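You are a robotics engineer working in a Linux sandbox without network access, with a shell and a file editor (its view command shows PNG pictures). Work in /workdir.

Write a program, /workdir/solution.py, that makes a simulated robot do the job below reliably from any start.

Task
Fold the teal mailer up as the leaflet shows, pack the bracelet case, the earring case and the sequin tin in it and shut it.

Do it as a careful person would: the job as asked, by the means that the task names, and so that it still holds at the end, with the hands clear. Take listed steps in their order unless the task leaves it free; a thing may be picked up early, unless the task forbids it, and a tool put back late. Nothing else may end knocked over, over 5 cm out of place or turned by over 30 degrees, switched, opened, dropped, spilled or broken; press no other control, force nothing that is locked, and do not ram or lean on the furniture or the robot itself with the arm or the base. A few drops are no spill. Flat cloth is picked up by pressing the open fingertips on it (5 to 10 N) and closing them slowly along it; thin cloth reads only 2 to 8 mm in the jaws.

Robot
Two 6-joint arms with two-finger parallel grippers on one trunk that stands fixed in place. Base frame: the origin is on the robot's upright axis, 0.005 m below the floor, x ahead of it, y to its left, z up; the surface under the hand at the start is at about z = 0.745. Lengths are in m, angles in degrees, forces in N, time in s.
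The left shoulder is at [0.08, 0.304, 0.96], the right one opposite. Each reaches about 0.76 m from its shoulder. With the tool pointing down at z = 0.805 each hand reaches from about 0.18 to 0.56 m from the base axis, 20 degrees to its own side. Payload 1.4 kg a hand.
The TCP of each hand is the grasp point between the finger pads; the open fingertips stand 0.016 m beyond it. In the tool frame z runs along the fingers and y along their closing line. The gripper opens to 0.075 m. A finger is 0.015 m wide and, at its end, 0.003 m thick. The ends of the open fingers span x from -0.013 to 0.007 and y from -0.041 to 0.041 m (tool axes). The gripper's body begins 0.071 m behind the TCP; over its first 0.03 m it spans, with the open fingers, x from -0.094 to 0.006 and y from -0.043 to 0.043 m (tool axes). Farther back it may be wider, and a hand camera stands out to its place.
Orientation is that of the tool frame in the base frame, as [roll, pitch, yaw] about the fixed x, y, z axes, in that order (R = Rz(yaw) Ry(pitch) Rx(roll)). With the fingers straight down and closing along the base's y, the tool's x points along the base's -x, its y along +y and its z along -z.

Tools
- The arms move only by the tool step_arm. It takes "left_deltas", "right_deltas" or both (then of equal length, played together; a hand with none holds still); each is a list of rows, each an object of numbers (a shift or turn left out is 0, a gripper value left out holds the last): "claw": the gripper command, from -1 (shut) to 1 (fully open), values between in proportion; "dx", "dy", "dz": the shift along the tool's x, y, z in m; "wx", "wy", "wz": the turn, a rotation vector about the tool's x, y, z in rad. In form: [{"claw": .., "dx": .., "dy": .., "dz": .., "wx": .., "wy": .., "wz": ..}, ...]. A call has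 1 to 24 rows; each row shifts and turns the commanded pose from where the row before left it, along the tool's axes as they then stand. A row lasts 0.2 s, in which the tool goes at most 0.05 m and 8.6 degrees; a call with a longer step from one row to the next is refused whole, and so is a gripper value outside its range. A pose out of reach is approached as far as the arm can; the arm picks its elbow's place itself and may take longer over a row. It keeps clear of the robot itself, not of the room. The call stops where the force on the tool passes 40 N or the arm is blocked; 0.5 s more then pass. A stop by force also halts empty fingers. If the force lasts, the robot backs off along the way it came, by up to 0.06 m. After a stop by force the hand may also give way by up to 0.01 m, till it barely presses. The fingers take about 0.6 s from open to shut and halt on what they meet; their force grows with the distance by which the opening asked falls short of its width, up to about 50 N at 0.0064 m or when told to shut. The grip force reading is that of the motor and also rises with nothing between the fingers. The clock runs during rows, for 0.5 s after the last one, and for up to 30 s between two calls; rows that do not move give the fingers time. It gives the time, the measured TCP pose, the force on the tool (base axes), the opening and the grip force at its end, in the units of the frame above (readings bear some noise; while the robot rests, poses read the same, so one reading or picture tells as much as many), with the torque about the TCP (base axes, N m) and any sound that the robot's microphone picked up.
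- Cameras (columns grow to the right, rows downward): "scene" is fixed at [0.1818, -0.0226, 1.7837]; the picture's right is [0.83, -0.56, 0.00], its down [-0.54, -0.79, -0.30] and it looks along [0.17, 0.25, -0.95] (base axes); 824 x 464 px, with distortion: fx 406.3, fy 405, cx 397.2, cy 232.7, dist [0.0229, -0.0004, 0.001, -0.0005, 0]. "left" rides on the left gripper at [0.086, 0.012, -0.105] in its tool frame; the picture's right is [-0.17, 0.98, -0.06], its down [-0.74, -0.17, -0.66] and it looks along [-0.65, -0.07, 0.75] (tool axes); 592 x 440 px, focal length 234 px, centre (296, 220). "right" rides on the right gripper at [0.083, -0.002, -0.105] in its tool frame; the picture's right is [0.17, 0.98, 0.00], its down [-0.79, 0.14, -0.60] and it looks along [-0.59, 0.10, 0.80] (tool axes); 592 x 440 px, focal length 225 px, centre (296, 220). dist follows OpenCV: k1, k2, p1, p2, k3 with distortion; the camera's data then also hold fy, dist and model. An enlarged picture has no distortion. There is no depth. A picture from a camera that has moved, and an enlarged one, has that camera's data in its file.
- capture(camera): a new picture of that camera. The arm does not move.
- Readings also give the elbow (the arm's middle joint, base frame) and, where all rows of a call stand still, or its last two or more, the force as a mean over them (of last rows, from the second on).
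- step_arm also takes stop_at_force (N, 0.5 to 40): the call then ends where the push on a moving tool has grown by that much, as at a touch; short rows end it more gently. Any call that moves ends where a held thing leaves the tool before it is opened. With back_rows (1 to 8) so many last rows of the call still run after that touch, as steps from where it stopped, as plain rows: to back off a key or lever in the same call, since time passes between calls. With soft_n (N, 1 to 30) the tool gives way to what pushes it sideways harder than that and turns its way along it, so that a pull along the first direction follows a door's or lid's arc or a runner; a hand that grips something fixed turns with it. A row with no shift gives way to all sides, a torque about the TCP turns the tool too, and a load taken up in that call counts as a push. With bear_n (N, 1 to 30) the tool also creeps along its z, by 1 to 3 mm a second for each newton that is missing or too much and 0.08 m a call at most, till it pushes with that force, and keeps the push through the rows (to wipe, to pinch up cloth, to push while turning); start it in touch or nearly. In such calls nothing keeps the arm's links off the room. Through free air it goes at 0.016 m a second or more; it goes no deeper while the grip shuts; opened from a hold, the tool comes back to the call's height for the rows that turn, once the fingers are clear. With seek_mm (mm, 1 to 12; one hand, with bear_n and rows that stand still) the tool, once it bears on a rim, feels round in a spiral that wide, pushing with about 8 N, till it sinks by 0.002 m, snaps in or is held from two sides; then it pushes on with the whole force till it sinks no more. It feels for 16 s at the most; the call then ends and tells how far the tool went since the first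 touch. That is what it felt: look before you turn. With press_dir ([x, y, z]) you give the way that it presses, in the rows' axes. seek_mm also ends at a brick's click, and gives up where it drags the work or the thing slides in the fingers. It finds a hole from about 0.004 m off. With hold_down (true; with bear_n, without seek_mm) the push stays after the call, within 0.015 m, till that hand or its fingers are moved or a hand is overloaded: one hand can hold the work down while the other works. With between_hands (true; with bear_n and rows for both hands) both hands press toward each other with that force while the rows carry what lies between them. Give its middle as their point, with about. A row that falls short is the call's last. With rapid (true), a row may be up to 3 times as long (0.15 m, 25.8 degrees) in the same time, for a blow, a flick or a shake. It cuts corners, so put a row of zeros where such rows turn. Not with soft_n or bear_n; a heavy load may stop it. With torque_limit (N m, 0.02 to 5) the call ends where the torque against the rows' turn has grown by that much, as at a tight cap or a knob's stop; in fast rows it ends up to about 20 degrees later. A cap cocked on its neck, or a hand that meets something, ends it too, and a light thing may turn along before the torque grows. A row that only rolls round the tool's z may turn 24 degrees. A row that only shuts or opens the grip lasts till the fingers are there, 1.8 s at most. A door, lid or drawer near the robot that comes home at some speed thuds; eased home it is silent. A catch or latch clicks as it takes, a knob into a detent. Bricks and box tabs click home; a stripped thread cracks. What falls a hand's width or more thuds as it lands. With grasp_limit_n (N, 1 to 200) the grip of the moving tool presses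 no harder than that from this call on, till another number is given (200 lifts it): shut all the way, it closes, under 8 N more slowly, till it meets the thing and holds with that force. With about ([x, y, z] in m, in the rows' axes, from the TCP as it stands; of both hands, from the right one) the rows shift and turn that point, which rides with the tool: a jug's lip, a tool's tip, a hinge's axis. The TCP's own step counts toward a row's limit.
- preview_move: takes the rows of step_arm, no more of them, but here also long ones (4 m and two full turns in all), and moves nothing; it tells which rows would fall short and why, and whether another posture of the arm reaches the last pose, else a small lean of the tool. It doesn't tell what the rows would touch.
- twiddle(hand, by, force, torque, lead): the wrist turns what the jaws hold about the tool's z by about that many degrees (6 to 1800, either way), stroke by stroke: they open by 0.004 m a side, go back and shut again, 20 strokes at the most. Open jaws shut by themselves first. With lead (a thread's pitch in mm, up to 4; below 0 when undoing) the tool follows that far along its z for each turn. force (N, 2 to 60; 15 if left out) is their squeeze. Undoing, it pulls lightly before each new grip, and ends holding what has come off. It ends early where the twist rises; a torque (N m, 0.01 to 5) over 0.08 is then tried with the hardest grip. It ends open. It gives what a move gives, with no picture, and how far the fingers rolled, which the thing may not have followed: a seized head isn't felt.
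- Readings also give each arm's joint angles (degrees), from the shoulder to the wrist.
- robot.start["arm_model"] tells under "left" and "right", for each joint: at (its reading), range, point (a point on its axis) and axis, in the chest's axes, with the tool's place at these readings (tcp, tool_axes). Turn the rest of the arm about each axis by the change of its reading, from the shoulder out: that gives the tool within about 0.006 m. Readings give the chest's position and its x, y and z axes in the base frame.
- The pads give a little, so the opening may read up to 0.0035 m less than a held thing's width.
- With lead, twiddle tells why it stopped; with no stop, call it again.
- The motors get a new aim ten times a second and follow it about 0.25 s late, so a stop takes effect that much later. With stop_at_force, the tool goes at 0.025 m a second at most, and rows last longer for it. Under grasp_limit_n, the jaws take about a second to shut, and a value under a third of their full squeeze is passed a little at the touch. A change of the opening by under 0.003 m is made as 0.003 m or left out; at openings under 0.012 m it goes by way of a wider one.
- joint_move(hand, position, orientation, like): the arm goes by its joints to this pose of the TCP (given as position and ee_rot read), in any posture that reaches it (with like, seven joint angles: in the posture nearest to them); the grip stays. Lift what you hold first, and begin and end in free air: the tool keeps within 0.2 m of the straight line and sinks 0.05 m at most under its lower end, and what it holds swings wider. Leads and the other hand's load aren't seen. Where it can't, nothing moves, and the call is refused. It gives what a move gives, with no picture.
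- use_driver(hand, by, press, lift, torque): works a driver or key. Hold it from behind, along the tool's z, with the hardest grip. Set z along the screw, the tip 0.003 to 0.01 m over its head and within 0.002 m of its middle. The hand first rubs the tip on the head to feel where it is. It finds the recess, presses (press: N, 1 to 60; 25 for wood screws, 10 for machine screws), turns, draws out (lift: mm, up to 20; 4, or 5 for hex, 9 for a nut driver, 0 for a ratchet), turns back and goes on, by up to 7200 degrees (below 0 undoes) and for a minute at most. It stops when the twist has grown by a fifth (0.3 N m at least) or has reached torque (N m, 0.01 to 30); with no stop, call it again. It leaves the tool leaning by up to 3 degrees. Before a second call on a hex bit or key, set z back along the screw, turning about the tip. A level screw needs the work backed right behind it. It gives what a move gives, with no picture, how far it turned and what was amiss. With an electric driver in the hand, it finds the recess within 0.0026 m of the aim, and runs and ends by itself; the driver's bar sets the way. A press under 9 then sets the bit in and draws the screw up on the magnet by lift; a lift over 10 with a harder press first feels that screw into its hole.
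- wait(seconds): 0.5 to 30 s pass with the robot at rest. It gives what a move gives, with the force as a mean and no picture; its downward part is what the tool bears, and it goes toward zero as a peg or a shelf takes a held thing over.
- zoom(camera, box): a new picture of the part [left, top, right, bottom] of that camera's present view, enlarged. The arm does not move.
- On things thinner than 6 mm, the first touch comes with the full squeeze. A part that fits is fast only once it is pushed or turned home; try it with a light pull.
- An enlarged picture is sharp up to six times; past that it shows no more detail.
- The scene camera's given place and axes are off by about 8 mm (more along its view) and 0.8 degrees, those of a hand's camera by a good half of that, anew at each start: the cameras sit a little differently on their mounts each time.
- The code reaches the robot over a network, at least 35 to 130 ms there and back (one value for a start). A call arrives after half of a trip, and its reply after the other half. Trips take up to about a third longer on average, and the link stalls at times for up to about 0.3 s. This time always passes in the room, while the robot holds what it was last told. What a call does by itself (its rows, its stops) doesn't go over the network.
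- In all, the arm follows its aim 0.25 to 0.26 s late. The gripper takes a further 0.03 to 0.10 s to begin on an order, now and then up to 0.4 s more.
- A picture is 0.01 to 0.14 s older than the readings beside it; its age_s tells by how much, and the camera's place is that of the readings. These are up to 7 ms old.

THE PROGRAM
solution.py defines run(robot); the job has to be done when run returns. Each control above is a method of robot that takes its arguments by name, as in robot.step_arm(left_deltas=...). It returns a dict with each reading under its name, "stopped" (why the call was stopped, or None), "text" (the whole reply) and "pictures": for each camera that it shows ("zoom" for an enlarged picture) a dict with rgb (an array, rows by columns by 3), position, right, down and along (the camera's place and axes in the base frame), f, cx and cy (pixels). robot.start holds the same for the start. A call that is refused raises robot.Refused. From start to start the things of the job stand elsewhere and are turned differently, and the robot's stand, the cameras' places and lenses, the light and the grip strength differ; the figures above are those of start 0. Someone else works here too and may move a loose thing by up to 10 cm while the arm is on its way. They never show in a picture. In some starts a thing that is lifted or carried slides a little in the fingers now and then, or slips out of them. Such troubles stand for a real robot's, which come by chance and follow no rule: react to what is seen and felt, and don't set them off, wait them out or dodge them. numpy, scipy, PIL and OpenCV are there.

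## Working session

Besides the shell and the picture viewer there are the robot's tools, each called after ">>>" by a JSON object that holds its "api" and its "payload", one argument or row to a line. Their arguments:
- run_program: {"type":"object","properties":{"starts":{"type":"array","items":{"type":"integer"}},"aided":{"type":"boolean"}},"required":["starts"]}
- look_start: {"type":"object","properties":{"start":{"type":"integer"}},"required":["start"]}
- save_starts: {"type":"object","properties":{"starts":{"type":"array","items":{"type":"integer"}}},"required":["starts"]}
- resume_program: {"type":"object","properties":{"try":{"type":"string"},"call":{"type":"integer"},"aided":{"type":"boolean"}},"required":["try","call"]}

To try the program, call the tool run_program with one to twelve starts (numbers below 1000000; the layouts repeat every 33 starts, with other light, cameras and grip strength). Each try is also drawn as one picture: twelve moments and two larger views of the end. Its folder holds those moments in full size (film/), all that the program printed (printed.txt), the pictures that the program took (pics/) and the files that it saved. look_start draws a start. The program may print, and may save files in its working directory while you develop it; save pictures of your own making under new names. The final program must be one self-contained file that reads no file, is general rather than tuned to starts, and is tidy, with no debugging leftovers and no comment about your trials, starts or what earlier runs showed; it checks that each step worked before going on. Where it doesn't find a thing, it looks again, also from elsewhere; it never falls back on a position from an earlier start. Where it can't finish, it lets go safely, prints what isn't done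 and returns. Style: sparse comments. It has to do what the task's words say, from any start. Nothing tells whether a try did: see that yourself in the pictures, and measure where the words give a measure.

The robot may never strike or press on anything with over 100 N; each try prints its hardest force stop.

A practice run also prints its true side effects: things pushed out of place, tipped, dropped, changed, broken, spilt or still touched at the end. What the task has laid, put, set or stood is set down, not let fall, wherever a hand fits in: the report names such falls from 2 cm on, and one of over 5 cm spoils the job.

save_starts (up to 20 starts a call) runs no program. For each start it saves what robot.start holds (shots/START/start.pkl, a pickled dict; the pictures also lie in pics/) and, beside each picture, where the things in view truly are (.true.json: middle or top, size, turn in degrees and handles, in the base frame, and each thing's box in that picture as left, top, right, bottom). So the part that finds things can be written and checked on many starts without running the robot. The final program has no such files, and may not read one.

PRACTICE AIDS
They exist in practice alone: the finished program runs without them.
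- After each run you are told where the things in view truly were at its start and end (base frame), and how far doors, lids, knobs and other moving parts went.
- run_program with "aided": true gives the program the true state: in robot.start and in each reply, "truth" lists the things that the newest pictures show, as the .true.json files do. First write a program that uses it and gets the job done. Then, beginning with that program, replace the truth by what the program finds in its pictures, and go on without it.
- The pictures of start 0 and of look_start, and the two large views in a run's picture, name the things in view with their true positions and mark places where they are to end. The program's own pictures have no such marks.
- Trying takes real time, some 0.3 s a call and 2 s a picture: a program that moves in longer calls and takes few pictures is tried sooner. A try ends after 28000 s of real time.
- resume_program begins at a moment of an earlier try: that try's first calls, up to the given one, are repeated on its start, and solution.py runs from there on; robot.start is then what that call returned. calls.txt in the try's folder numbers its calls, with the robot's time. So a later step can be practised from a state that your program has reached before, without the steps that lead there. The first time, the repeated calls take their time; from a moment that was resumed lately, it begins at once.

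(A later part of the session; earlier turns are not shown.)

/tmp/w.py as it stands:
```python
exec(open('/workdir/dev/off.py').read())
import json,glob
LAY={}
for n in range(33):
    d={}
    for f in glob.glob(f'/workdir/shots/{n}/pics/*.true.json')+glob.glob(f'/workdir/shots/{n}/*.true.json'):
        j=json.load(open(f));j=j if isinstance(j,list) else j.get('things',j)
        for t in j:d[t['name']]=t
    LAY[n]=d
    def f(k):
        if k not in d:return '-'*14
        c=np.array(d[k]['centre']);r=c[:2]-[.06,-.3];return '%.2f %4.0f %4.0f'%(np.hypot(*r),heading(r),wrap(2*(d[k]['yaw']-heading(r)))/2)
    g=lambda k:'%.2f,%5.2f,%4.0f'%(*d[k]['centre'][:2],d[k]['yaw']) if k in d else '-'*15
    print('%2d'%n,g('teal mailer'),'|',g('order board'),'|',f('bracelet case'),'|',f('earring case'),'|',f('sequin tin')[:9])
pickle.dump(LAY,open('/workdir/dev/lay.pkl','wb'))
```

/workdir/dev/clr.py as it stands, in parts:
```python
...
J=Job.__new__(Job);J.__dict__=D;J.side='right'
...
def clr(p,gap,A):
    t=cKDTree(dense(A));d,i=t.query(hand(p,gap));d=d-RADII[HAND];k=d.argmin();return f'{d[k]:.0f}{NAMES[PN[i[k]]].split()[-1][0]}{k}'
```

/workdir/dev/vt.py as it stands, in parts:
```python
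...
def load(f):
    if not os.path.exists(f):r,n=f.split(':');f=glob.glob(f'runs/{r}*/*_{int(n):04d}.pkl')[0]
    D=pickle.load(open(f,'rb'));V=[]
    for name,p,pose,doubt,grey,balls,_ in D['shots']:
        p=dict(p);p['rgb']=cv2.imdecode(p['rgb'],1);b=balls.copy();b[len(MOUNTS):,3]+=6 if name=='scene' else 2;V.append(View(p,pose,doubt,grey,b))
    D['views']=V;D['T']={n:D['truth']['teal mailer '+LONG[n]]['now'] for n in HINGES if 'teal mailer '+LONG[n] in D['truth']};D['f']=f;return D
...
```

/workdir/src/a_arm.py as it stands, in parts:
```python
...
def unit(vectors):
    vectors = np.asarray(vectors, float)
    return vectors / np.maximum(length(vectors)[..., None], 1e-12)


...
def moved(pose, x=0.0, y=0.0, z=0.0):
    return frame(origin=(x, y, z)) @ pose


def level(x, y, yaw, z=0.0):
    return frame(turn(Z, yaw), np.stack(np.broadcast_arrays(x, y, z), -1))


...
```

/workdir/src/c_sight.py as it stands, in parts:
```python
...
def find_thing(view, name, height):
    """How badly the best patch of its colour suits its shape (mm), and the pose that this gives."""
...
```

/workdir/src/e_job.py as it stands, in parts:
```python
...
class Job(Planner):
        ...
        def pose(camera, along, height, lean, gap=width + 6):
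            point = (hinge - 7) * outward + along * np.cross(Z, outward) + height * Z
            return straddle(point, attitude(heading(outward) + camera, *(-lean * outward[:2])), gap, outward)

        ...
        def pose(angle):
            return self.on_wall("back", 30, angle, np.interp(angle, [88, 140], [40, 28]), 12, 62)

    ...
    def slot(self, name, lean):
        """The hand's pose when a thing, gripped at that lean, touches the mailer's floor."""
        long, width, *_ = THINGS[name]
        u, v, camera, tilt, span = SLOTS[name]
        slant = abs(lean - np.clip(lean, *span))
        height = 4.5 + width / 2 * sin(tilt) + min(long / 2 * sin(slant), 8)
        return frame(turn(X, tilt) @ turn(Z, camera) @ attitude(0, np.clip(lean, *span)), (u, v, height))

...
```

```bash
cd /workdir && cat src/c_sight.py; cat dev/go.sh; cat dev/w.py
```

```text
# ------------------------------------------------------------------- sight

def tint(rgb):
    """Red and blue against green, as logarithms."""
    light = np.log(rgb.astype(np.float32) + 8)
    return light[..., ::2] - light[..., 1:2]


def grey_of(picture):
    colours = tint(picture["rgb"])
    return np.median(colours[(picture["rgb"].max(-1) > 70) & (np.abs(colours[..., 0]) < 0.4)], axis=0)


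def pick(image, pixels, outside=0):
    """The image's values at these pixels."""
    grid = np.float32(pixels).reshape(-1, *pixels.shape[-2:])
    values = cv2.remap(image, grid, None, cv2.INTER_LINEAR, borderValue=outside)
    return values.reshape(pixels.shape[:-1] + image.shape[2:])


def project(lens, points):
    """Pixels of points that are given in a camera's axes."""
    x, y = np.moveaxis(np.clip(points[..., :2] / np.maximum(points[..., 2:], 1), -3, 3), -1, 0)
    k1, k2, p1, p2, k3 = np.zeros(5) if lens.get("dist") is None else lens["dist"]
    square = x * x + y * y
    bulge = 1 + square * (k1 + square * (k2 + square * k3)) + 2 * (p1 * y + p2 * x)
    return np.stack([(x * bulge + p2 * square) * lens["f"] + lens["cx"] - 0.5,
                     (y * bulge + p1 * square) * lens.get("fy", lens["f"]) + lens["cy"] - 0.5], -1)


class View:
    """A picture, the pose of its camera, and how far that pose may be off (mm, degrees)."""

    def __init__(self, picture, pose, doubt, grey, balls):
        self.picture, self.pose, self.doubt = picture, pose, np.repeat(doubt, 3)
        self.rgb = cv2.GaussianBlur(picture["rgb"].astype(np.float32), (0, 0), 0.7)
        self.tint = tint(self.rgb) - np.float32(grey)
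        self.teal = np.clip((-self.tint[..., 0] - 0.15) / 0.2, 0, 1)
        self.green = np.maximum(self.rgb[..., 1] - self.rgb[..., 0] * np.float32(np.exp(-grey[0])), 0)
        y, x = np.indices(self.teal.shape)[:, 2::4, 2::4] + 0.5
        self.rays = unit(np.stack([x - picture["cx"], y - picture["cy"], 0 * x + picture["f"]], -1))
        self.hidden = self.covered(balls)

    def pixels(self, points):
        return project(self.picture, carry(invert(self.pose), points))

    def covered(self, balls):
        """Where these balls stand in the way."""
        middles, radii = carry(invert(self.pose), balls[:, :3]), balls[:, 3]
        tangent = (middles ** 2).sum(1) - radii ** 2
        apart_from_lens = tangent > 30 ** 2
        met = (self.rays @ middles[apart_from_lens].T > np.sqrt(tangent[apart_from_lens])).any(-1)
        return cv2.resize(cv2.dilate(np.float32(met), np.ones((3, 3))), self.teal.shape[::-1])

    def mismatch(self, panels):
        """How much of the picture is teal beside these panels, or not teal on them, as a share of its teal."""
        seen = self.hidden[2::4, 2::4] < 0.5
        teal = self.teal[2::4, 2::4][seen]
        return np.abs(teal - np.isfinite(cast(panels, np.zeros(3), self.rays[seen]))).sum() / (teal.sum() + 800)

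    def edges(self, box, angles, change, span):
        """The edge points in sight.

        For each: how it shifts with each unknown, how well each shift suits, its panel, its share of the
        picture's edge there, and whether it is bound to show.
        """
        into = invert(self.pose @ nudge(change))
        panels = into @ box @ fold(angles)
        own = panels[EDGE_PANEL]
        points, outward, normal = each(own, EDGE) + own[:, :3, 3], each(own, EDGE_OUT), own[:, :3, 2]
        facing = -(unit(points) * normal).sum(1)
        face = normal * np.sign(facing)[:, None]
        cut = EDGE_NEIGHBOUR < 0
        bared = cut & ((unit(points) * outward).sum(1) < -0.3)
        points = points + HALF_CARD * face
        pixels = project(self.picture, points)
        rates = np.stack([project(self.picture, points + axis) - pixels for axis in np.eye(3)], 1)
        across = unit((np.cross(normal, outward)[..., None] * rates).sum(1)[:, ::-1] * [1, -1])
        across *= np.sign(((outward[..., None] * rates).sum(1) * across).sum(1))[:, None]
        slope = (rates * across[:, None]).sum(-1)

        def depth(shift):
            return cast(panels, np.zeros(3), unit(points + shift * unit(slope)))

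        lone = np.isinf(depth(3.5)) & np.isinf(depth(7))
        bent = (normal * panels[EDGE_NEIGHBOUR, :3, 2]).sum(1) < cos(35)
        keep = ((cut | bent) & (bared | (np.abs(facing) > 0.08)) & (points[:, 2] > 30) & (depth(-2.5) < np.inf)
                & (depth(0) > length(points) - 6) & (pick(self.hidden, pixels, 1) < 0.5))
        keep[0] |= not keep.any()

        axes = np.vstack([panels[0, :3, 2], each(panels[1:], np.cross([PANELS[n][2] for n in HINGES], Z))])
        pivots = each(panels, np.array([place * way for _, place, way, _ in PANELS.values()])) + panels[:, :3, 3]
        turning = np.radians((np.cross(axes, points[:, None] - pivots) * slope[:, None]).sum(-1))
        turning[:, 1:] *= HANGS_ON[EDGE_PANEL]
        shifts = np.c_[slope @ panels[0, :3, :2], turning, -slope, np.radians(np.cross(slope, points))]
        pixels, ends = pixels[keep], (lone | bared)[keep]
        shares = 1 / np.exp(-cdist(pixels, pixels, "sqeuclidean") / 32).sum(1)
        profiles = self.profiles(pixels, across[keep], span, ends[:, None], lone[keep, None])
        return shifts[keep], profiles, EDGE_PANEL[keep], shares, ends

    def profiles(self, pixels, across, span, ends, lone):
        """How much like the card's edge the picture looks, each half pixel along these lines."""
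        line = pixels[:, None] + np.arange(-span - 4, span + 4.1, 0.5)[:, None] * across[:, None]
        green, teal, hidden = pick(self.green, line), pick(self.teal, line), pick(self.hidden, line, 1)

        def at(values, shift):
            return values[:, 8 + shift:values.shape[1] - 8 + shift]

        drop = (at(green, -2) - at(green, 2)) / (np.maximum(at(green, -5), at(green, 5)) + 8)
        match = np.where(ends, np.maximum(drop, 0), np.abs(drop)) * at(teal, -5) * (1 - 0.8 * lone * at(teal, 8))
        return np.where(at(hidden, 0) > 0.5, 0.1, np.tanh(match))


def search(shifts, profiles, state, doubt):
    """The change of the unknowns that puts the most edge points on edges."""
    middle, rows = profiles.shape[1] // 2, np.arange(len(profiles))[:, None]
    width = middle // 8 | 1
    merit = np.pad(cv2.blur(cv2.dilate(np.float32(profiles), np.ones((1, width))), (width, 1)), ((0, 0), (1, 1)))
    singles = np.eye(len(state))[:, None] * np.linspace(-3, 3, 61)[:, None]
    places = np.array(list(product(np.linspace(-2.5, 2.5, 15), repeat=3))) @ np.eye(len(state))[:3]
    step = np.zeros(len(state))
    for moves in [places, *singles[3:3 + len(HINGES)], places / 5]:
        trials = step + moves * doubt
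        cells = np.clip(2 * shifts @ trials.T + middle + 1.5, 0, 2 * middle + 2).astype(int)
        step = trials[np.argmax(merit[rows, cells].sum(0) - (((state + trials) / doubt) ** 2).sum(1))]
    return step


def polish(shifts, profiles, state, doubt):
    """The change of the unknowns that brings edge points onto the nearest edges, and the doubt that is left."""
    middle, rows = profiles.shape[1] // 2, np.arange(len(profiles))
    peak = np.argmax((profiles * (1 - 0.4 * np.abs(np.linspace(-1, 1, 2 * middle + 1))))[:, 1:-1], 1) + 1
    before, best, after = (profiles[rows, peak + k] for k in (-1, 0, 1))
    miss = (peak - middle + np.clip((after - before) / np.maximum(4 * best - 2 * before - 2 * after, 1e-3), -1, 1)) / 2
    step = np.zeros(len(state))
    for _ in range(4):
        weight = (best > 0.15) * best / (1 + (middle / 6) ** 2) / (1 + ((miss - shifts @ step) * 8 / middle) ** 2)
        spread = np.linalg.inv(shifts.T * weight @ shifts + np.diag(doubt ** -2.0))
        step = spread @ (shifts.T * weight @ miss - state / doubt ** 2)
    return step, np.sqrt(np.diag(spread)), best


class Fit:
    """The mailer's model laid on the edges in some views. The doubt is that of its x, y, yaw and hinges."""

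    def __init__(self, views, box, angles, doubt):
        count = len(doubt)
        doubt = np.concatenate([doubt] + [view.doubt for view in views])
        state = np.zeros(len(doubt))
        for span in (60, 40, 24, 12, 7, 4, 3):
            self.box = box @ level(*state[:3])
            self.angles = {name: angles[name] + change for name, change in zip(HINGES, state[3:])}
            changes = state[count:].reshape(-1, 6)
            self.cameras = [view.pose @ nudge(change) for view, change in zip(views, changes)]
            found = [view.edges(self.box, self.angles, change, span) for view, change in zip(views, changes)]
            shifts = np.vstack([np.c_[own[:, :count], np.kron(which, own[:, count:])]
                                for which, (own, *_) in zip(np.eye(len(views)), found)])
            _, profiles, panels, shares, ends = map(np.concatenate, zip(*found))
            if span > 20:
                state += search(shifts, profiles, state, doubt)
            else:
                step, left, match = polish(shifts, profiles, state, doubt)
                state += step
        shown = np.clip((match - 0.1) / 0.2, 0, 1)
        merit = shares * (shown - np.where(ends, 0.65, 0.42))
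        self.doubt, self.share = left[:count], np.average(shown, weights=shares * ends + 1e-9)
        self.suspicion = -(merit * ends) @ HANGS_ON[panels]
        mismatch = sum(view.mismatch(invert(camera) @ self.box @ fold(self.angles))
                       for view, camera in zip(views, self.cameras))
        self.score = merit.sum() - 300 * mismatch
        self.matched = int(shown.sum())


# -------------------------------------------------------------------- room

CELL = 4
GRID = np.stack(np.meshgrid(np.arange(0, 940, CELL), np.arange(-760, 900, CELL), 0.0, indexing="ij"), -1)[:, :, 0]
MOUNTS = np.array([[60, y, z, 62] for y in (-300, 300) for z in (870, 930, 990)])


def disc(radius):
    return cv2.getStructuringElement(cv2.MORPH_ELLIPSE, (2 * radius + 1,) * 2)


def from_above(view, height):
    """The pixels of a level grid, and which of its cells the robot leaves in sight."""
    cells, lens = GRID + height * Z, view.pose[:3, 3]
    pixels = view.pixels(cells)
    seen = pick(view.hidden, pixels, 1) < 0.05
    for top in (800, 850):
        x, y, _ = np.moveaxis(cells + (lens - cells) * (top - height) / (lens[2] - height), -1, 0)
        seen &= (x > 165) | (np.abs(y) > 445)
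    return pixels, seen


def shading(view, height):
    """The colours of a level grid, how sharply they change, and which cells are in sight."""
    pixels, seen = from_above(view, height)
    light = np.log(cv2.GaussianBlur(pick(view.rgb, pixels), (0, 0), 0.7) + 8)
    return light, cv2.morphologyEx(light, cv2.MORPH_GRADIENT, disc(1)).max(-1), cv2.erode(np.uint8(seen), disc(3)) > 0


def find_mailer(view, box, angles, yaws):
    """The pose at which the mailer's shape covers the most teal, or None."""
    height, lens = box[2, 3], view.pose[:3, 3] - box[:3, 3]
    pixels, seen = from_above(view, height)
    teal = (pick(view.teal, pixels) > 0.5) & (pick(view.tint, pixels)[..., 1] < 0.3)
    votes = np.float32(seen * (2.0 * teal - 1))
    outlines = [carry(pose, outline) for pose, outline in zip(fold(angles), OUTLINES)]
    best, pose = 0.2, None
    for yaw in yaws:
        card = np.zeros((171, 171), np.float32)
        for outline in outlines:
            rays = outline @ turn(Z, yaw).T - lens
            cv2.fillPoly(card, [np.int32((lens - rays * lens[2] / rays[:, 2:])[:, 1::-1] / CELL + 85.5)], 1)
        score = cv2.filter2D(votes, -1, 2 * card - cv2.dilate(card, disc(4)), borderType=cv2.BORDER_CONSTANT)
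        if score.max() / card.sum() > best:
            best, pose = score.max() / card.sum(), level(*GRID.reshape(-1, 3)[score.argmax(), :2], yaw, height)
    return pose


class Room:
    """The table's front edge and what stands on the table beside the mailer."""

    def __init__(self, views, box, board, things):
        self.height = box[2, 3]
        colours, contrast = np.full(GRID.shape, np.nan, np.float32), np.full(GRID.shape[:2], np.inf)
        for view in views:
            light, steps, seen = shading(view, self.height)
            colours[seen], contrast[seen] = np.fmax(colours, light)[seen], np.minimum(contrast, steps)[seen]
        card = cv2.dilate(np.uint8(panel_at(carry(invert(box), GRID)) >= 0), disc(3)) > 0
        colours[card] = np.nan
        self.edge = self.front_edge(colours, box)
        rough = np.uint8((contrast > 0.13) & np.isfinite(contrast) & ~card & (self.depth(GRID) > 16))
        _, labels, stats, _ = cv2.connectedComponentsWithStats(rough)
        self.clutter = (rough > 0) & (stats[labels, cv2.CC_STAT_AREA] > 25)
        cells = GRID[::2, ::2][self.clutter[::2, ::2]]
        cells = cells[np.any(np.abs(carry(invert(board), cells))[:, :2] > BOARD_HALF[:2] + 45, 1)]
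        self.fixed = np.vstack([cells + 4 * Z] + [cells[::2] + z * Z for z in range(25, 200, 25)]) + self.height * Z
        self.set_out(board, things)

    def set_out(self, board, things):
        rims = [carry(pose, rim(name)) for name, pose in things.items()]
        self.obstacles = cKDTree(np.vstack([self.fixed, carry(board, BOARD_SKIN), *rims]))

    @staticmethod
    def front_edge(colours, box):
        """The line x = a + b y across which the colour changes the most steadily."""
        a, b = np.meshgrid(np.arange(100, 420, 3.0), np.arange(-0.4, 0.4, 0.01))
        y = np.arange(-450, 750, 8.0)
        cells = (np.stack(np.broadcast_arrays(y, a[..., None] + b[..., None] * y), -1) - GRID[0, 0, 1::-1]) / CELL
        step = np.abs(pick(colours, cells + [0, 1.5], np.nan) - pick(colours, cells - [0, 1.5], np.nan)).max(-1)
        beyond = np.abs(pick(colours, cells + [0, 9], np.nan) - pick(colours, cells + [0, 2], np.nan)).max(-1)
        score = np.nansum(np.minimum(step, 0.2) - np.minimum(beyond, 0.2) - 0.04, -1)
        score[a + b * box[1, 3] > box[0, 3] - 50] = 0
        best = score.argmax()
        return (a.flat[best], b.flat[best]) if score.max() > 1 else (150.0, 0.0)

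    def depth(self, points):
        """How far points lie behind the table's front edge."""
        return points[..., 0] - self.edge[0] - self.edge[1] * points[..., 1]


# ------------------------------------------------------------------ things

THICK, BOARD = 17, 9
BOARD_HALF = np.array([145, 50, 0])
BOARD_SKIN = np.mgrid[-1:1:31j, -1:1:11j, :1].reshape(3, -1).T * BOARD_HALF
# Length, width, the turn after which it looks the same, and tint.
THINGS = {
    "bracelet case": (100, 40, 180, (0.27, 0.49)),
    "earring case": (50, 50, 90, (0.86, 0.03)),
    "sequin tin": (44, 44, 15, (0.21, -0.77)),
}
COMPASS = turn(Z, np.arange(0, 360, 15)) @ X


def corners(name):
    """The corners of a thing's coloured part, from the middle of its underside."""
    long, wide, period, _ = THINGS[name]
    if period < 90:
        return (wide / 2 - 2.5) * COMPASS + THICK * Z
    return np.array(list(product((-long / 2, long / 2), (-wide / 2, wide / 2), (4, THICK))))


def rim(name):
    """Points round a thing's top."""
    long, wide, period, _ = THINGS[name]
    ring = COMPASS if period < 90 else COMPASS / np.abs(COMPASS).max(1)[:, None]
    return ring * [long / 2, wide / 2, 0] + THICK * Z


def find_board(view, things, height):
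    """The pose at which the board's outline lies on sharp edges and has these things on it."""
    def outline(margin, middle):
        ends = (BOARD_HALF + margin) * [[1, 1, 0], [1, -1, 0], [-1, -1, 0], [-1, 1, 0]] @ turn(Z, yaw).T
        return [np.int32((ends + middle)[:, 1::-1] / CELL + 0.5)]

    _, steps, seen = shading(view, height)
    votes, best, pose = np.float32(np.where(seen, np.minimum(steps, 0.4), 0.15)), -np.inf, None
    for yaw in range(0, 180, 2):
        inner, outer = (cv2.polylines(np.zeros((85, 85)), outline(margin, 42 * CELL), True, 1) for margin in (-2, 16))
        score = cv2.filter2D(votes, -1, inner / inner.sum() - 0.5 * outer / outer.sum())
        for thing in things.values():
            score += cv2.fillPoly(0 * votes, outline(-12, thing[:3, 3] - GRID[0, 0]), 0.1)
        if score.max() > best:
            best, pose = score.max(), level(*GRID.reshape(-1, 3)[score.argmax(), :2], yaw, height)
    return pose


def find_thing(view, name, height):
    """How badly the best patch of its colour suits its shape (mm), and the pose that this gives."""
    *_, period, colour = THINGS[name]
    along = view.tint @ np.float32(unit(colour))
    lens, ways, best = view.picture, COMPASS[:, :2].T, (np.inf, None)
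    mask = np.uint8((along > 0.45 * length(colour)) & (along > cos(28) * length(view.tint)))
    mask = cv2.morphologyEx(mask, cv2.MORPH_CLOSE, disc(1 + int(4 * lens["f"] / (view.pose[2, 3] - height))))
    patches, _ = cv2.findContours(mask, cv2.RETR_EXTERNAL, cv2.CHAIN_APPROX_NONE)
    for patch in sorted(patches, key=cv2.contourArea)[-6:]:
        x, y = patch.mean((0, 1))
        ray = view.pose[:3, :3] @ [x - lens["cx"], y - lens["cy"], lens["f"]]
        scale = (height + THICK - view.pose[2, 3]) / min(ray[2], -1e-3)
        middle, extent = view.pose[:3, 3] + scale * ray, (patch[:, 0] @ ways).max(0) + 0.4
        if not 400 < cv2.contourArea(patch) * scale ** 2 < 12000 or scale > 4:
            continue

        def misfit(place):
            return scale * ((view.pixels(carry(level(*place, height), corners(name))) @ ways).max(0) - extent)

        guess = min(([*middle[:2], yaw] for yaw in range(0, period, 15)), key=lambda place: length(misfit(place)))
        result = least_squares(misfit, guess, max_nfev=12)
        error = result.fun.std() + abs(result.fun.mean()) / 4
        if error < best[0]:
            best = error, level(*result.x, height)
    return best
#!/bin/bash
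echo "import sys;sys.path.insert(0,'/workdir/dev');import w
def run(robot): w.main(robot,$1)" > /workdir/solution.py
"""Development wrapper: logging, truth, dumps, checkpoints."""
import os,traceback
exec(open('/workdir/dev/lib.py').read())
from devkit import log,Spy,truthline
LONG={'front':'front wall','back':'back wall','lid':'lid','tuck':'tuck flap'}
for _s in SIGN:
    for k,v in {'front ear':'front ear','back ear':'back ear','outer':'outer wall','top':'wall top','inner':'inner wall','wing':'lid wing'}.items():LONG[f'{_s} {k}']=f'{_s} {v}'
from devkit import SHORT
JL=open('joints.txt','w')
class Dev(Job):
    TRUTH=False;DUMP=True;STOP=True;TRACE=();CAM='zoom'
    def play(s,path,**k):
        super().play(path,**k);fn=[f.name for f in traceback.extract_stack()];a=path.arm
        print(json.dumps([s.robot.n,a.name,[f for f in fn if f not in('play','steer','follow')][-1]]+[np.round(x,2).tolist() for x in(a.goal,a.q,a.slack,a.load,path.rows[-1][0]-path.rows[max(-2,-len(path.rows))][0])]),file=JL,flush=True)
        if set(fn)&set(s.TRACE) and 'travel' not in fn:
            a=path.arm
            T={}
            for c in s.CAM.split():
                if c=='zoom':Job.scene_view(s,carry(s.box,skin(s.angles)))
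                else:s.robot.capture(camera={'own':a.name,'other':s.other(a).name}.get(c,c))
                T|={t['name']:t for t in s.robot.last['truth']}
            B=s.true_box(T['teal mailer']) if 'teal mailer' in T else s.box
            log(f'    ~{s.robot.n}',[f for f in fn if f not in('play','steer','follow')][-1],a.name[0],carry(invert(B@s.mirror),a.tip()[:3,3]).round().astype(int),'lag',((a.tip()-a.tip(a.goal))[:3,3]@s.axes[:3,:3]).round().astype(int),'g%.0f'%s.opening(a),truthline(T.values()))
    def fresh(s):
        return {t['name']:t for r in s.seen for t in r.get('truth') or []}
    def hand_view(s,*a,**k):
        v=super().hand_view(*a,**k);s.keep(v,a[0].name);return v
    def scene_view(s,*a,**k):
        v=super().scene_view(*a,**k);s.keep(v,'scene');return v
    def keep(s,v,name):
        s.seen.append({'truth':s.robot.last.get('truth')});p=dict(v.picture);p['rgb']=cv2.imencode('.png',p['rgb'])[1]
        s.shots.append((name,p,v.pose,v.doubt[::3],s.greys[name],s.robot_balls(0),[(a.q,s.opening(a)) for a in s.arms.values()]))
    def dump(s,kind,**k):
        if s.DUMP:pickle.dump(dict(k,shots=s.shots,truth=s.fresh(),step=s.step,side=s.side,shift=s.shift),open(f'{kind}_{s.robot.n:04d}.pkl','wb'))
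    def true_box(s,t):return s.shift@level(*np.array(t['centre'][:2])*1e3,t['yaw'],s.z0)
    def survey(s):
        s.seen,s.shots=[],[];super().survey();T=s.fresh()
        if T:
            t=T['teal mailer'];s.z0=t['centre'][2]*1e3
            yaw=heading(np.subtract(T['teal mailer right wall top']['centre'],T['teal mailer left wall top']['centre']))
            s.shift=s.box@invert(level(*np.array(t['centre'][:2])*1e3,yaw,s.z0));log('  box err',s.box[:3,3]-np.array(t['centre'])*1e3,round(wrap(place_of(s.box)[2]-yaw),2),t['foot_top_z'])
        log('  box',place_of(s.box),'edge %d %.2f'%s.room.edge,'things',[n[:3] for n in s.things]);s.dump('survey',box=s.box)
    def calibrate(s,S):
        e={a:a.eye for a in s.arms.values()};super().calibrate(S)
        E=np.array([(invert(a.tip(q))@s.box@c@invert(a.eye))[:3,3] for a,q,c in S])
        log('  cal',len(S),E.std(0),*[x for a in e for x in(a.offset,(a.eye-e[a])[:3,3])])
    def look(s,*arms,**k):
        s.seen,s.shots=[],[];prior=(s.box,dict(s.angles),s.doubt.copy());
        try:fit=super().look(*arms,**k)
        finally:T=s.fresh();s.dump('look',prior=prior,drift=s.drift.copy(),unsure=k.get('unsure',()))
        o=f'  #{s.robot.n} '+(truthline(T.values()) if T else '%d,%d y%d '%tuple(place_of(s.box))+' '.join(f'{SHORT[LONG[n]]}={a:.0f}' for n,a in s.angles.items() if abs(a)>2))+f' |{fit.matched},{fit.share:.2f}'
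        if 'teal mailer' in T:
            B=s.true_box(T['teal mailer']);e=place_of(invert(B)@s.box);o+=' e%.0f,%.0f,%.0f'%tuple(e)
            if s.TRUTH and (np.abs(e)>[3,3,1.5]).any():s.box=B;o+='!'
        for n in HINGES:
            t=T.get('teal mailer '+LONG[n])
            if t and 'now' in t:
                if abs(s.angles[n]-t['now'])>3.5 and not(n.split()[0] in s.locked and 'wing' not in n):o+=f" {SHORT[LONG[n]]}{s.angles[n]-t['now']:+.0f}"
                if s.TRUTH:s.angles[n]=t['now']
        log(o);return fit
    def note_thing(s,name,views,*a):
        ok=super().note_thing(name,views,*a);t=s.robot.truth.get(name)
        if s.step>0:
            s.shots=s.shots[-len(views):];s.dump('thing',name=name,box=s.box)
            if t and ok:
                e=place_of(invert(s.shift@level(*np.array(t['centre'][:2])*1e3,t['yaw']))@s.things[name]);p=THINGS[name][2];e[2]=(e[2]+p/2)%p-p/2;log('  thing',name,e)
        return ok
    def pack(s,name):
        super().pack(name);t=s.robot.truth.get(name)
        if t:log('  ',name,carry(invert(s.true_box(s.robot.truth['teal mailer']))@s.shift,np.array(t['centre'])*1e3),'tilt',t['tilt'])
    def report_grip(s,arm,lean,width):
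        P=invert(s.axes)@arm.tip();log('   probe %.1f: +%.1f f%.0f dz%.1f Fz%.0f'%(lean,s.opening(arm)-width,s.reply[arm.name+'_finger_force'],abs(P[2,1])*70,s.reply[arm.name+'_force'][2]))
    def report(s,staying,best,stages,arguments):
        f=lambda A:','.join(str(getattr(a,'name',[a])[0]) for a in A if np.ndim(a)==0 and not callable(a))
        if stages:log('  station %.0f>%.0f'%(staying,best),*[g.args[0].name[0].upper()+'%d,%d,%d'%tuple(place_of(g.args[-1][-1])) for g in stages])
        else:log('  station %.0f'%staying,s.side[0],f(arguments))
    def station(s,plan,variants,home=HOME,**k):
        A=super().station(plan,variants,home,**k);P={a:placed(s.mirror,np.array(k)) for a,k in plan(*A).items()};B=s.box[None]
        c=[s.crowding(B)[0],s.strain(P,B)[0],s.risk(P,B)[0]]
        if sum(c)>10:
            card=cKDTree(carry(s.box,skin(s.angles)));W=[a.balls(a.inverse(s.box@p),40) for a,p in P.items()];o=''
            low=lambda n,x,t:f' {n}{x.min():.0f}@{[int(i) for i in np.unravel_index(x.argmin(),x.shape)]}' if x.min()<t else ''
            for (a,p),b in zip(P.items(),W):o+=' '+a.name[0]+':'+low('ease',a.ease(s.box@p),4)+low('room',clearance(s.room.obstacles,b,RADII),10)+low('card',clearance(card,b,RADII)[:,LINKS],7)+low('edge',s.room.depth((s.box@p)[:,:3,3])+999*(p[:,2,3]>=3),48)
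            if len(W)==2:o+=low('arms',np.minimum(spacing(W[0],W[1][:1]),spacing(W[1][:1],W[0]))[:,LINKS],14)
            log('    crowd,strain,risk',np.int32(c),o)
        return A
    TRIES=0
    def attempt(s,name,work,done,hinges):
        if not s.TRIES:return super().attempt(name,work,done,hinges)
        for _ in range(s.TRIES):
            work()
            if done():return True
    def recover(s,h):
        e=sys.exc_info()[1]
        if s.STOP:raise
        log('  TROUBLE',repr(e),'<'.join(f'{f.name}:{f.lineno}' for f in traceback.extract_tb(e.__traceback__)[::-1][:5]));super().recover(h)
    def save(s):
        r=s.robot;s.robot=None;s.seen,s.shots=[],[];pickle.dump((r.n,r.truth,s.__dict__),open(f'ck{s.step:02d}.pkl','wb'));s.robot=r
def main(robot,ck=None,until=99,cls=Dev,only=None,**flags):
    for k,v in flags.items():setattr(cls,k,v)
    if ck:
        job=cls.__new__(cls);n,T,job.__dict__=pickle.load(open('/workdir/runs/'+ck,'rb'));job.robot=Spy(robot,n);job.robot.truth=T
        for a in job.arms.values():a.__class__=Arm
        for k,v in dict(packer=None,right_limit=-348,failed=[],chosen=None).items():job.__dict__.setdefault(k,v)
        if not hasattr(job,'drift'):
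            job.drift=DRIFT.copy()
            for job.side in job.locked:job.fix(front=89.5, back=89.5, front_ear=89.6, back_ear=89.6, outer=89.7, top=77, inner=102.3)
    else:job=cls(Spy(robot));job.step=0;job.shift=np.eye(4);job.seen,job.shots=[],[]
    t0=time.time()
    for i,(name,*rest) in list(enumerate(job.steps()))[job.step:until]:
        if only and i not in only:continue
        job.step=i;job.save();log(f'[{i}] {name} #{job.robot.n} t={job.robot.t:.0f} real={time.time()-t0:.0f}')
        try:ok=job.attempt(name,*rest)
        except Exception as e:
            log('FAIL',repr(e),'<'.join(f'{f.name}:{f.lineno}' for f in traceback.extract_tb(e.__traceback__)[::-1][:6]));ok=False
        if not ok:log('STOPPED at',i,name);break
    else:job.step=i+1;job.save();log(f'DONE #{job.robot.n} t={job.robot.t:.0f} real={time.time()-t0:.0f}')
    return job

def replay(robot,run,a,b,cams='scene',split=99):
    """replay the motion calls a+1..b of a run, with pictures after each"""
    r=Spy(robot,a);f=open(f'/workdir/runs/{run}/calls.pkl','rb');box=None
    while True:
        n,k,A=pickle.load(f)
        if k=='zoom':box=A
        if n>a and k not in('capture','zoom'):
            key=[x for x in A if 'deltas' in x];parts=[dict(A,**{key[0]:A[key[0]][i:i+split]}) for i in range(0,len(A[key[0]]),split)] if key else [A]
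            for P in parts:
                getattr(r,k)(**P);T={}
                for c in cams.split():T|={t['name']:t for t in (r.zoom(**box) if c=='zoom' else r.capture(camera=c))['truth']}
                log(n,truthline(T.values()))
        if n>=b:break
```

```bash
cd /workdir && cat dev/ed.py dev/clr.py dev/tt.py dev/s.py dev/st.sh; cat dev/lib.py
```

```text
import glob
def sub(a,b,count=1):
    hits=[f for f in sorted(glob.glob('/workdir/src/*.py'))+['/workdir/dev/w.py'] if a in open(f).read()]
    assert len(hits)==1,(hits,a[:80])
    t=open(hits[0]).read();assert count==0 or t.count(a)==count,(t.count(a),a[:80]);open(hits[0],'w').write(t.replace(a,b))
def method(name,new):
    """replace a whole def"""
    import re
    for f in sorted(glob.glob('/workdir/src/*.py')):
        t=open(f).read();m=re.search(r'^( *)def '+name+r'\(',t,re.M)
        if m:
            e=re.compile(r'\n+(?= {0,%d}[^ \n])|\n*\Z'%len(m[1])).search(t,m.end());open(f,'w').write(t[:m.start()]+new.strip('\n')+t[e.start():]);return
    raise KeyError(name)
exec(open('/workdir/dev/lib.py').read())
import w
n,T,D=pickle.load(open('/workdir/runs/100_start1/ck10.pkl','rb'))
J=Job.__new__(Job);J.__dict__=D;J.side='right'
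G=np.mgrid[-230:231:3,-125:300:3,:1].reshape(3,-1).T.astype(float);G=G[panel_at(G)>=0];PN=panel_at(G)
def dense(A):
    P=fold(A)[PN];return each(P,G)+P[:,:3,3]
def hand(p,gap):
    f=FINGER[:,:3]+gap/2*Y;return carry(p,np.vstack([f,f*[1,-1,1],PALM[:,:3]]))
def clr(p,gap,A):
    t=cKDTree(dense(A));d,i=t.query(hand(p,gap));d=d-RADII[HAND];k=d.argmin();return f'{d[k]:.0f}{NAMES[PN[i[k]]].split()[-1][0]}{k}'
exec(open('/workdir/dev/vt.py').read().split("if __name__")[0])
ims=[]
for f in sorted(sum([glob.glob(f'runs/{r}*/thing_*.pkl') for r in sys.argv[2:]],[])):
    D=load(f)
    if sys.argv[1] not in D['name'] or D['step']<14:continue
    v=D['views'][0];n=D['name'];h=D['box'][2,3]-HALF_CARD+BOARD;err,p=find_thing(v,n,h);t=D['truth'].get(n)
    if t is None:continue
    P=D['shift']@level(*np.array(t['centre'][:2])*1e3,t['yaw']);P[2,3]=h
    c=v.pixels(carry(P,rim(n)));m=c.mean(0);r=max(np.ptp(c,axis=0))*.85;k=100/r
    im=cv2.warpAffine(v.picture['rgb'][...,::-1],np.array([[k,0,100-k*m[0]],[0,k,100-k*m[1]]]),(200,200),flags=cv2.INTER_CUBIC)
    for Q,col in((P,(0,255,0)),(p,(0,0,255))):
        if Q is not None:
            for x,y in (v.pixels(carry(Q,corners(n)))-m)*k+100:cv2.circle(im,(int(x),int(y)),1,col,-1)
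    cv2.putText(im,f[-8:-4]+' %.1f'%err,(2,12),0,.4,(255,255,255));ims.append(im)
ims+=[0*ims[0]]*(-len(ims)%8);cv2.imwrite('dev/a.png',np.vstack([np.hstack(ims[i:i+8]) for i in range(0,len(ims),8)]))
"""s.py N | run ids: one-paragraph summaries"""
import sys,glob,re
A=sys.argv[1:];D=sorted(glob.glob('/workdir/runs/*/'))
D=D[-int(A[0]):] if len(A[0])<3 else [d for d in D if d.split('/')[-2][:3] in A]
K={1:'F',2:'Li',3:'Ri',4:'T',5:'B',6:'F',7:'Rbe',8:'Rfe',9:'Lbe',10:'Lfe',11:'Rt',12:'Lt',16:'Rw',17:'Lw',18:'T',19:'L'}
K={k+1:v for k,v in K.items()}
for d in D:
    o=d.split('/')[-2]+':'
    for st in re.split(r'\n(?=\[\d+\])',open(d+'log.txt').read()):
        L=st.split('\n');m=re.match(r'\[(\d+)\]',L[0])
        if not m:continue
        i=int(m[1]);x=[];v=None
        for l in L[1:]+['  station']:
            l=l.strip()
            if l.startswith('station'):
                if v and run:x.append(v)
                v=None;run='>' not in l
                if not run:x.append('>')
            elif l.startswith(('TROUBLE','FAIL')):
                x.append('!'+re.sub(r"^TROUBLE |Trouble|\('|'\)|the ",'',l.rsplit(' ',1)[0])[:50]+'@'+'<'.join([f.split(':')[0] for f in l.split()[-1].split('<') if f.split(':')[0] not in('play','steer','follow','attempt','clamp','confirm')][:2])+'!');run=False
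            elif l.startswith(('DONE','STOPPED')):x.append(l)
            elif l.startswith('probe'):pass
            elif 'tilt' in l:x.append(re.sub(r'\.\d*','',l[l.index('['):]).replace(' tilt 0',''))
            elif 'click' in l:x.append('clk')
            elif 'leant on' in l:x.append('lean'+re.search(r'(\d+) N',l)[1])
            elif '!!' in l and i>5:x.append('('+l.split('!!')[1][1:40]+')')
            m=re.search(rf' {K.get(i)}=(-?\d+)',l)
            if m:v=m[1]
        if x:o+=f' [{i}]'+' '.join(x)
    print(' '.join(o.split()),'\n')
# st.sh run step [step2]: log of these steps
sed -n "/^\[$2\]/,/^\[$((${3:-$2}+1))\]/p" /workdir/runs/$1/log.txt | grep -v probe | sed -E 's/ [LR][tw]=-?[01]\b//g; s/ [LR]i=2[0-9]//g' | cut -c1-${W:-170} | head -${N:-40}
import sys,glob,pickle,json,time
sys.path.insert(0,'/workdir/dev')
for _f in sorted(glob.glob('/workdir/src/*.py')):exec(compile(open(_f).read(),_f,'exec'))
np.set_printoptions(suppress=True,precision=1,linewidth=220)
```

```bash
cd /workdir && cat > /tmp/t1.py <<'E'
exec(open('/workdir/dev/vt.py').read().split("if __name__")[0])
old=corners
def mk(r,z):
    def c(name):
        if name!='sequin tin':return old(name)
        return np.vstack([19.5*COMPASS+17*Z,r*COMPASS+z*Z])
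    return c
for f in sorted(sum([glob.glob(f'runs/{r}*/thing_*.pkl') for r in ('103','102','100')],[])):
    D=load(f)
    if 'tin' not in D['name'] or D['step']<14:continue
    v=D['views'][0];n=D['name'];h=D['box'][2,3]-HALF_CARD+BOARD;t=D['truth'].get(n)
    if t is None or v.pose[2,3]>1300:continue
    P=D['shift']@level(*np.array(t['centre'][:2])*1e3,t['yaw']);o=f[5:15]+f[-8:-4]+' h%d'%(v.pose[2,3]-h)
    d=unit((P-v.pose)[:2,3])
    for corners in (old,mk(21.5,12),mk(21.5,10),mk(21.5,6)):
        e,p=find_thing(v,n,h);x=(p-P)[:2,3];o+=' | %.1f: %.1f %.1f'%(e,x@d,x@[-d[1],d[0]])
    print(o)
E
python3 /tmp/t1.py; cat > /tmp/t2.py <<'E'
exec(open('/workdir/dev/clr.py').read())
A=dict(front=89.5,back=89.5,lid=-6,tuck=20)
for s in SIGN:A|={s+' '+k:v for k,v in {'front ear':89.6,'back ear':89.6,'outer':89.7,'top':77,'inner':102.3}.items()}
for name,(u,v,cam,tilt),leans in (('bracelet case',(0,28,0,20),range(-24,25,8)),('bracelet case',(0,28,0,15),range(-24,25,8)),('earring case',(33,-21,270,0),range(6,31,4)),('earring case',(33,-27,270,0),range(6,31,4)),('sequin tin',(-33,-20,270,0),range(6,31,4)),('sequin tin',(-33,-27,270,0),range(6,31,4))):
    SLOTS[name]=(u,v,cam,tilt,(-40,40))
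    print(name,u,v,*[f'{l}:'+clr(J.slot(name,l),THINGS[name][1]+8,A)+'/'+clr(moved(J.slot(name,l),z=70),THINGS[name][1]+8,A) for l in leans])
E
python3 /tmp/t2.py
```

```text
103_start00604 h153 | 1.6: -3.7 -3.9 | 0.8: 0.5 -4.0 | 0.5: 1.5 -4.1 | 0.5: 3.4 -4.1
103_start00609 h110 | 1.7: -1.1 0.7 | 0.8: 4.5 0.8 | 0.6: 5.9 0.8 | 0.8: 8.7 0.8
103_start10617 h146 | 1.6: -3.5 -3.3 | 0.8: 0.9 -3.4 | 0.6: 2.0 -3.4 | 0.6: 3.9 -3.5
103_start10622 h102 | 1.4: -4.8 -3.0 | 0.4: 1.3 -3.1 | 0.3: 2.8 -3.2 | 0.8: 5.9 -3.2
103_start20701 h279 | 1.1: -0.9 -2.6 | 1.7: 1.1 -2.5 | 1.7: 1.5 -2.5 | 1.8: 1.9 -2.5
103_start20718 h151 | 1.5: -3.5 -2.3 | 0.9: 0.6 -2.4 | 0.7: 1.5 -2.4 | 0.6: 3.2 -2.4
103_start20722 h110 | 1.6: -7.0 -2.7 | 0.9: -1.5 -2.9 | 0.7: -0.2 -2.9 | 0.8: 2.5 -2.9
103_start30631 h151 | 1.4: -6.7 -2.2 | 1.2: -2.4 -2.4 | 1.0: -1.4 -2.4 | 0.9: 0.4 -2.4
103_start30636 h109 | 1.9: -10.0 -1.4 | 1.2: -4.3 -1.5 | 1.1: -2.9 -1.5 | 1.1: -0.1 -1.6
bracelet case 0 28 -24:-13o20/1w17 -16:-18t20/7l16 -8:-15i8/9l9 0:-5i8/9l9 8:1f0/9l9 16:1f0/9l9 24:1f0/9l9
bracelet case 0 28 -24:-13o20/-3w17 -16:-16t20/2l16 -8:-14i8/5l16 0:-3t8/7l11 8:0l14/7l11 16:0l14/7l11 24:-1l14/7l14
earring case 33 -21 6:-4l17/4l17 10:1i14/10l17 14:1i14/17l17 18:1i14/23l17 22:0i14/27i9 26:-0i14/26i9 30:-3f14/26i9
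earring case 33 -27 6:1i14/10l17 10:1i14/16l17 14:1i14/23l17 18:1i14/27i9 22:0i14/27i9 26:-4f14/26i9 30:-8f14/26i9
sequin tin -33 -20 6:-5l17/3l17 10:1l17/9l17 14:3f9/16l17 18:3f9/22l17 22:3i5/30l17 26:2f5/30i0 30:-2f5/30i0
sequin tin -33 -27 6:2l17/10l17 10:4f9/16l17 14:3f9/23l17 18:3f9/29l17 22:1f5/30i0 26:-4f5/30i0 30:-8f5/30i0
```

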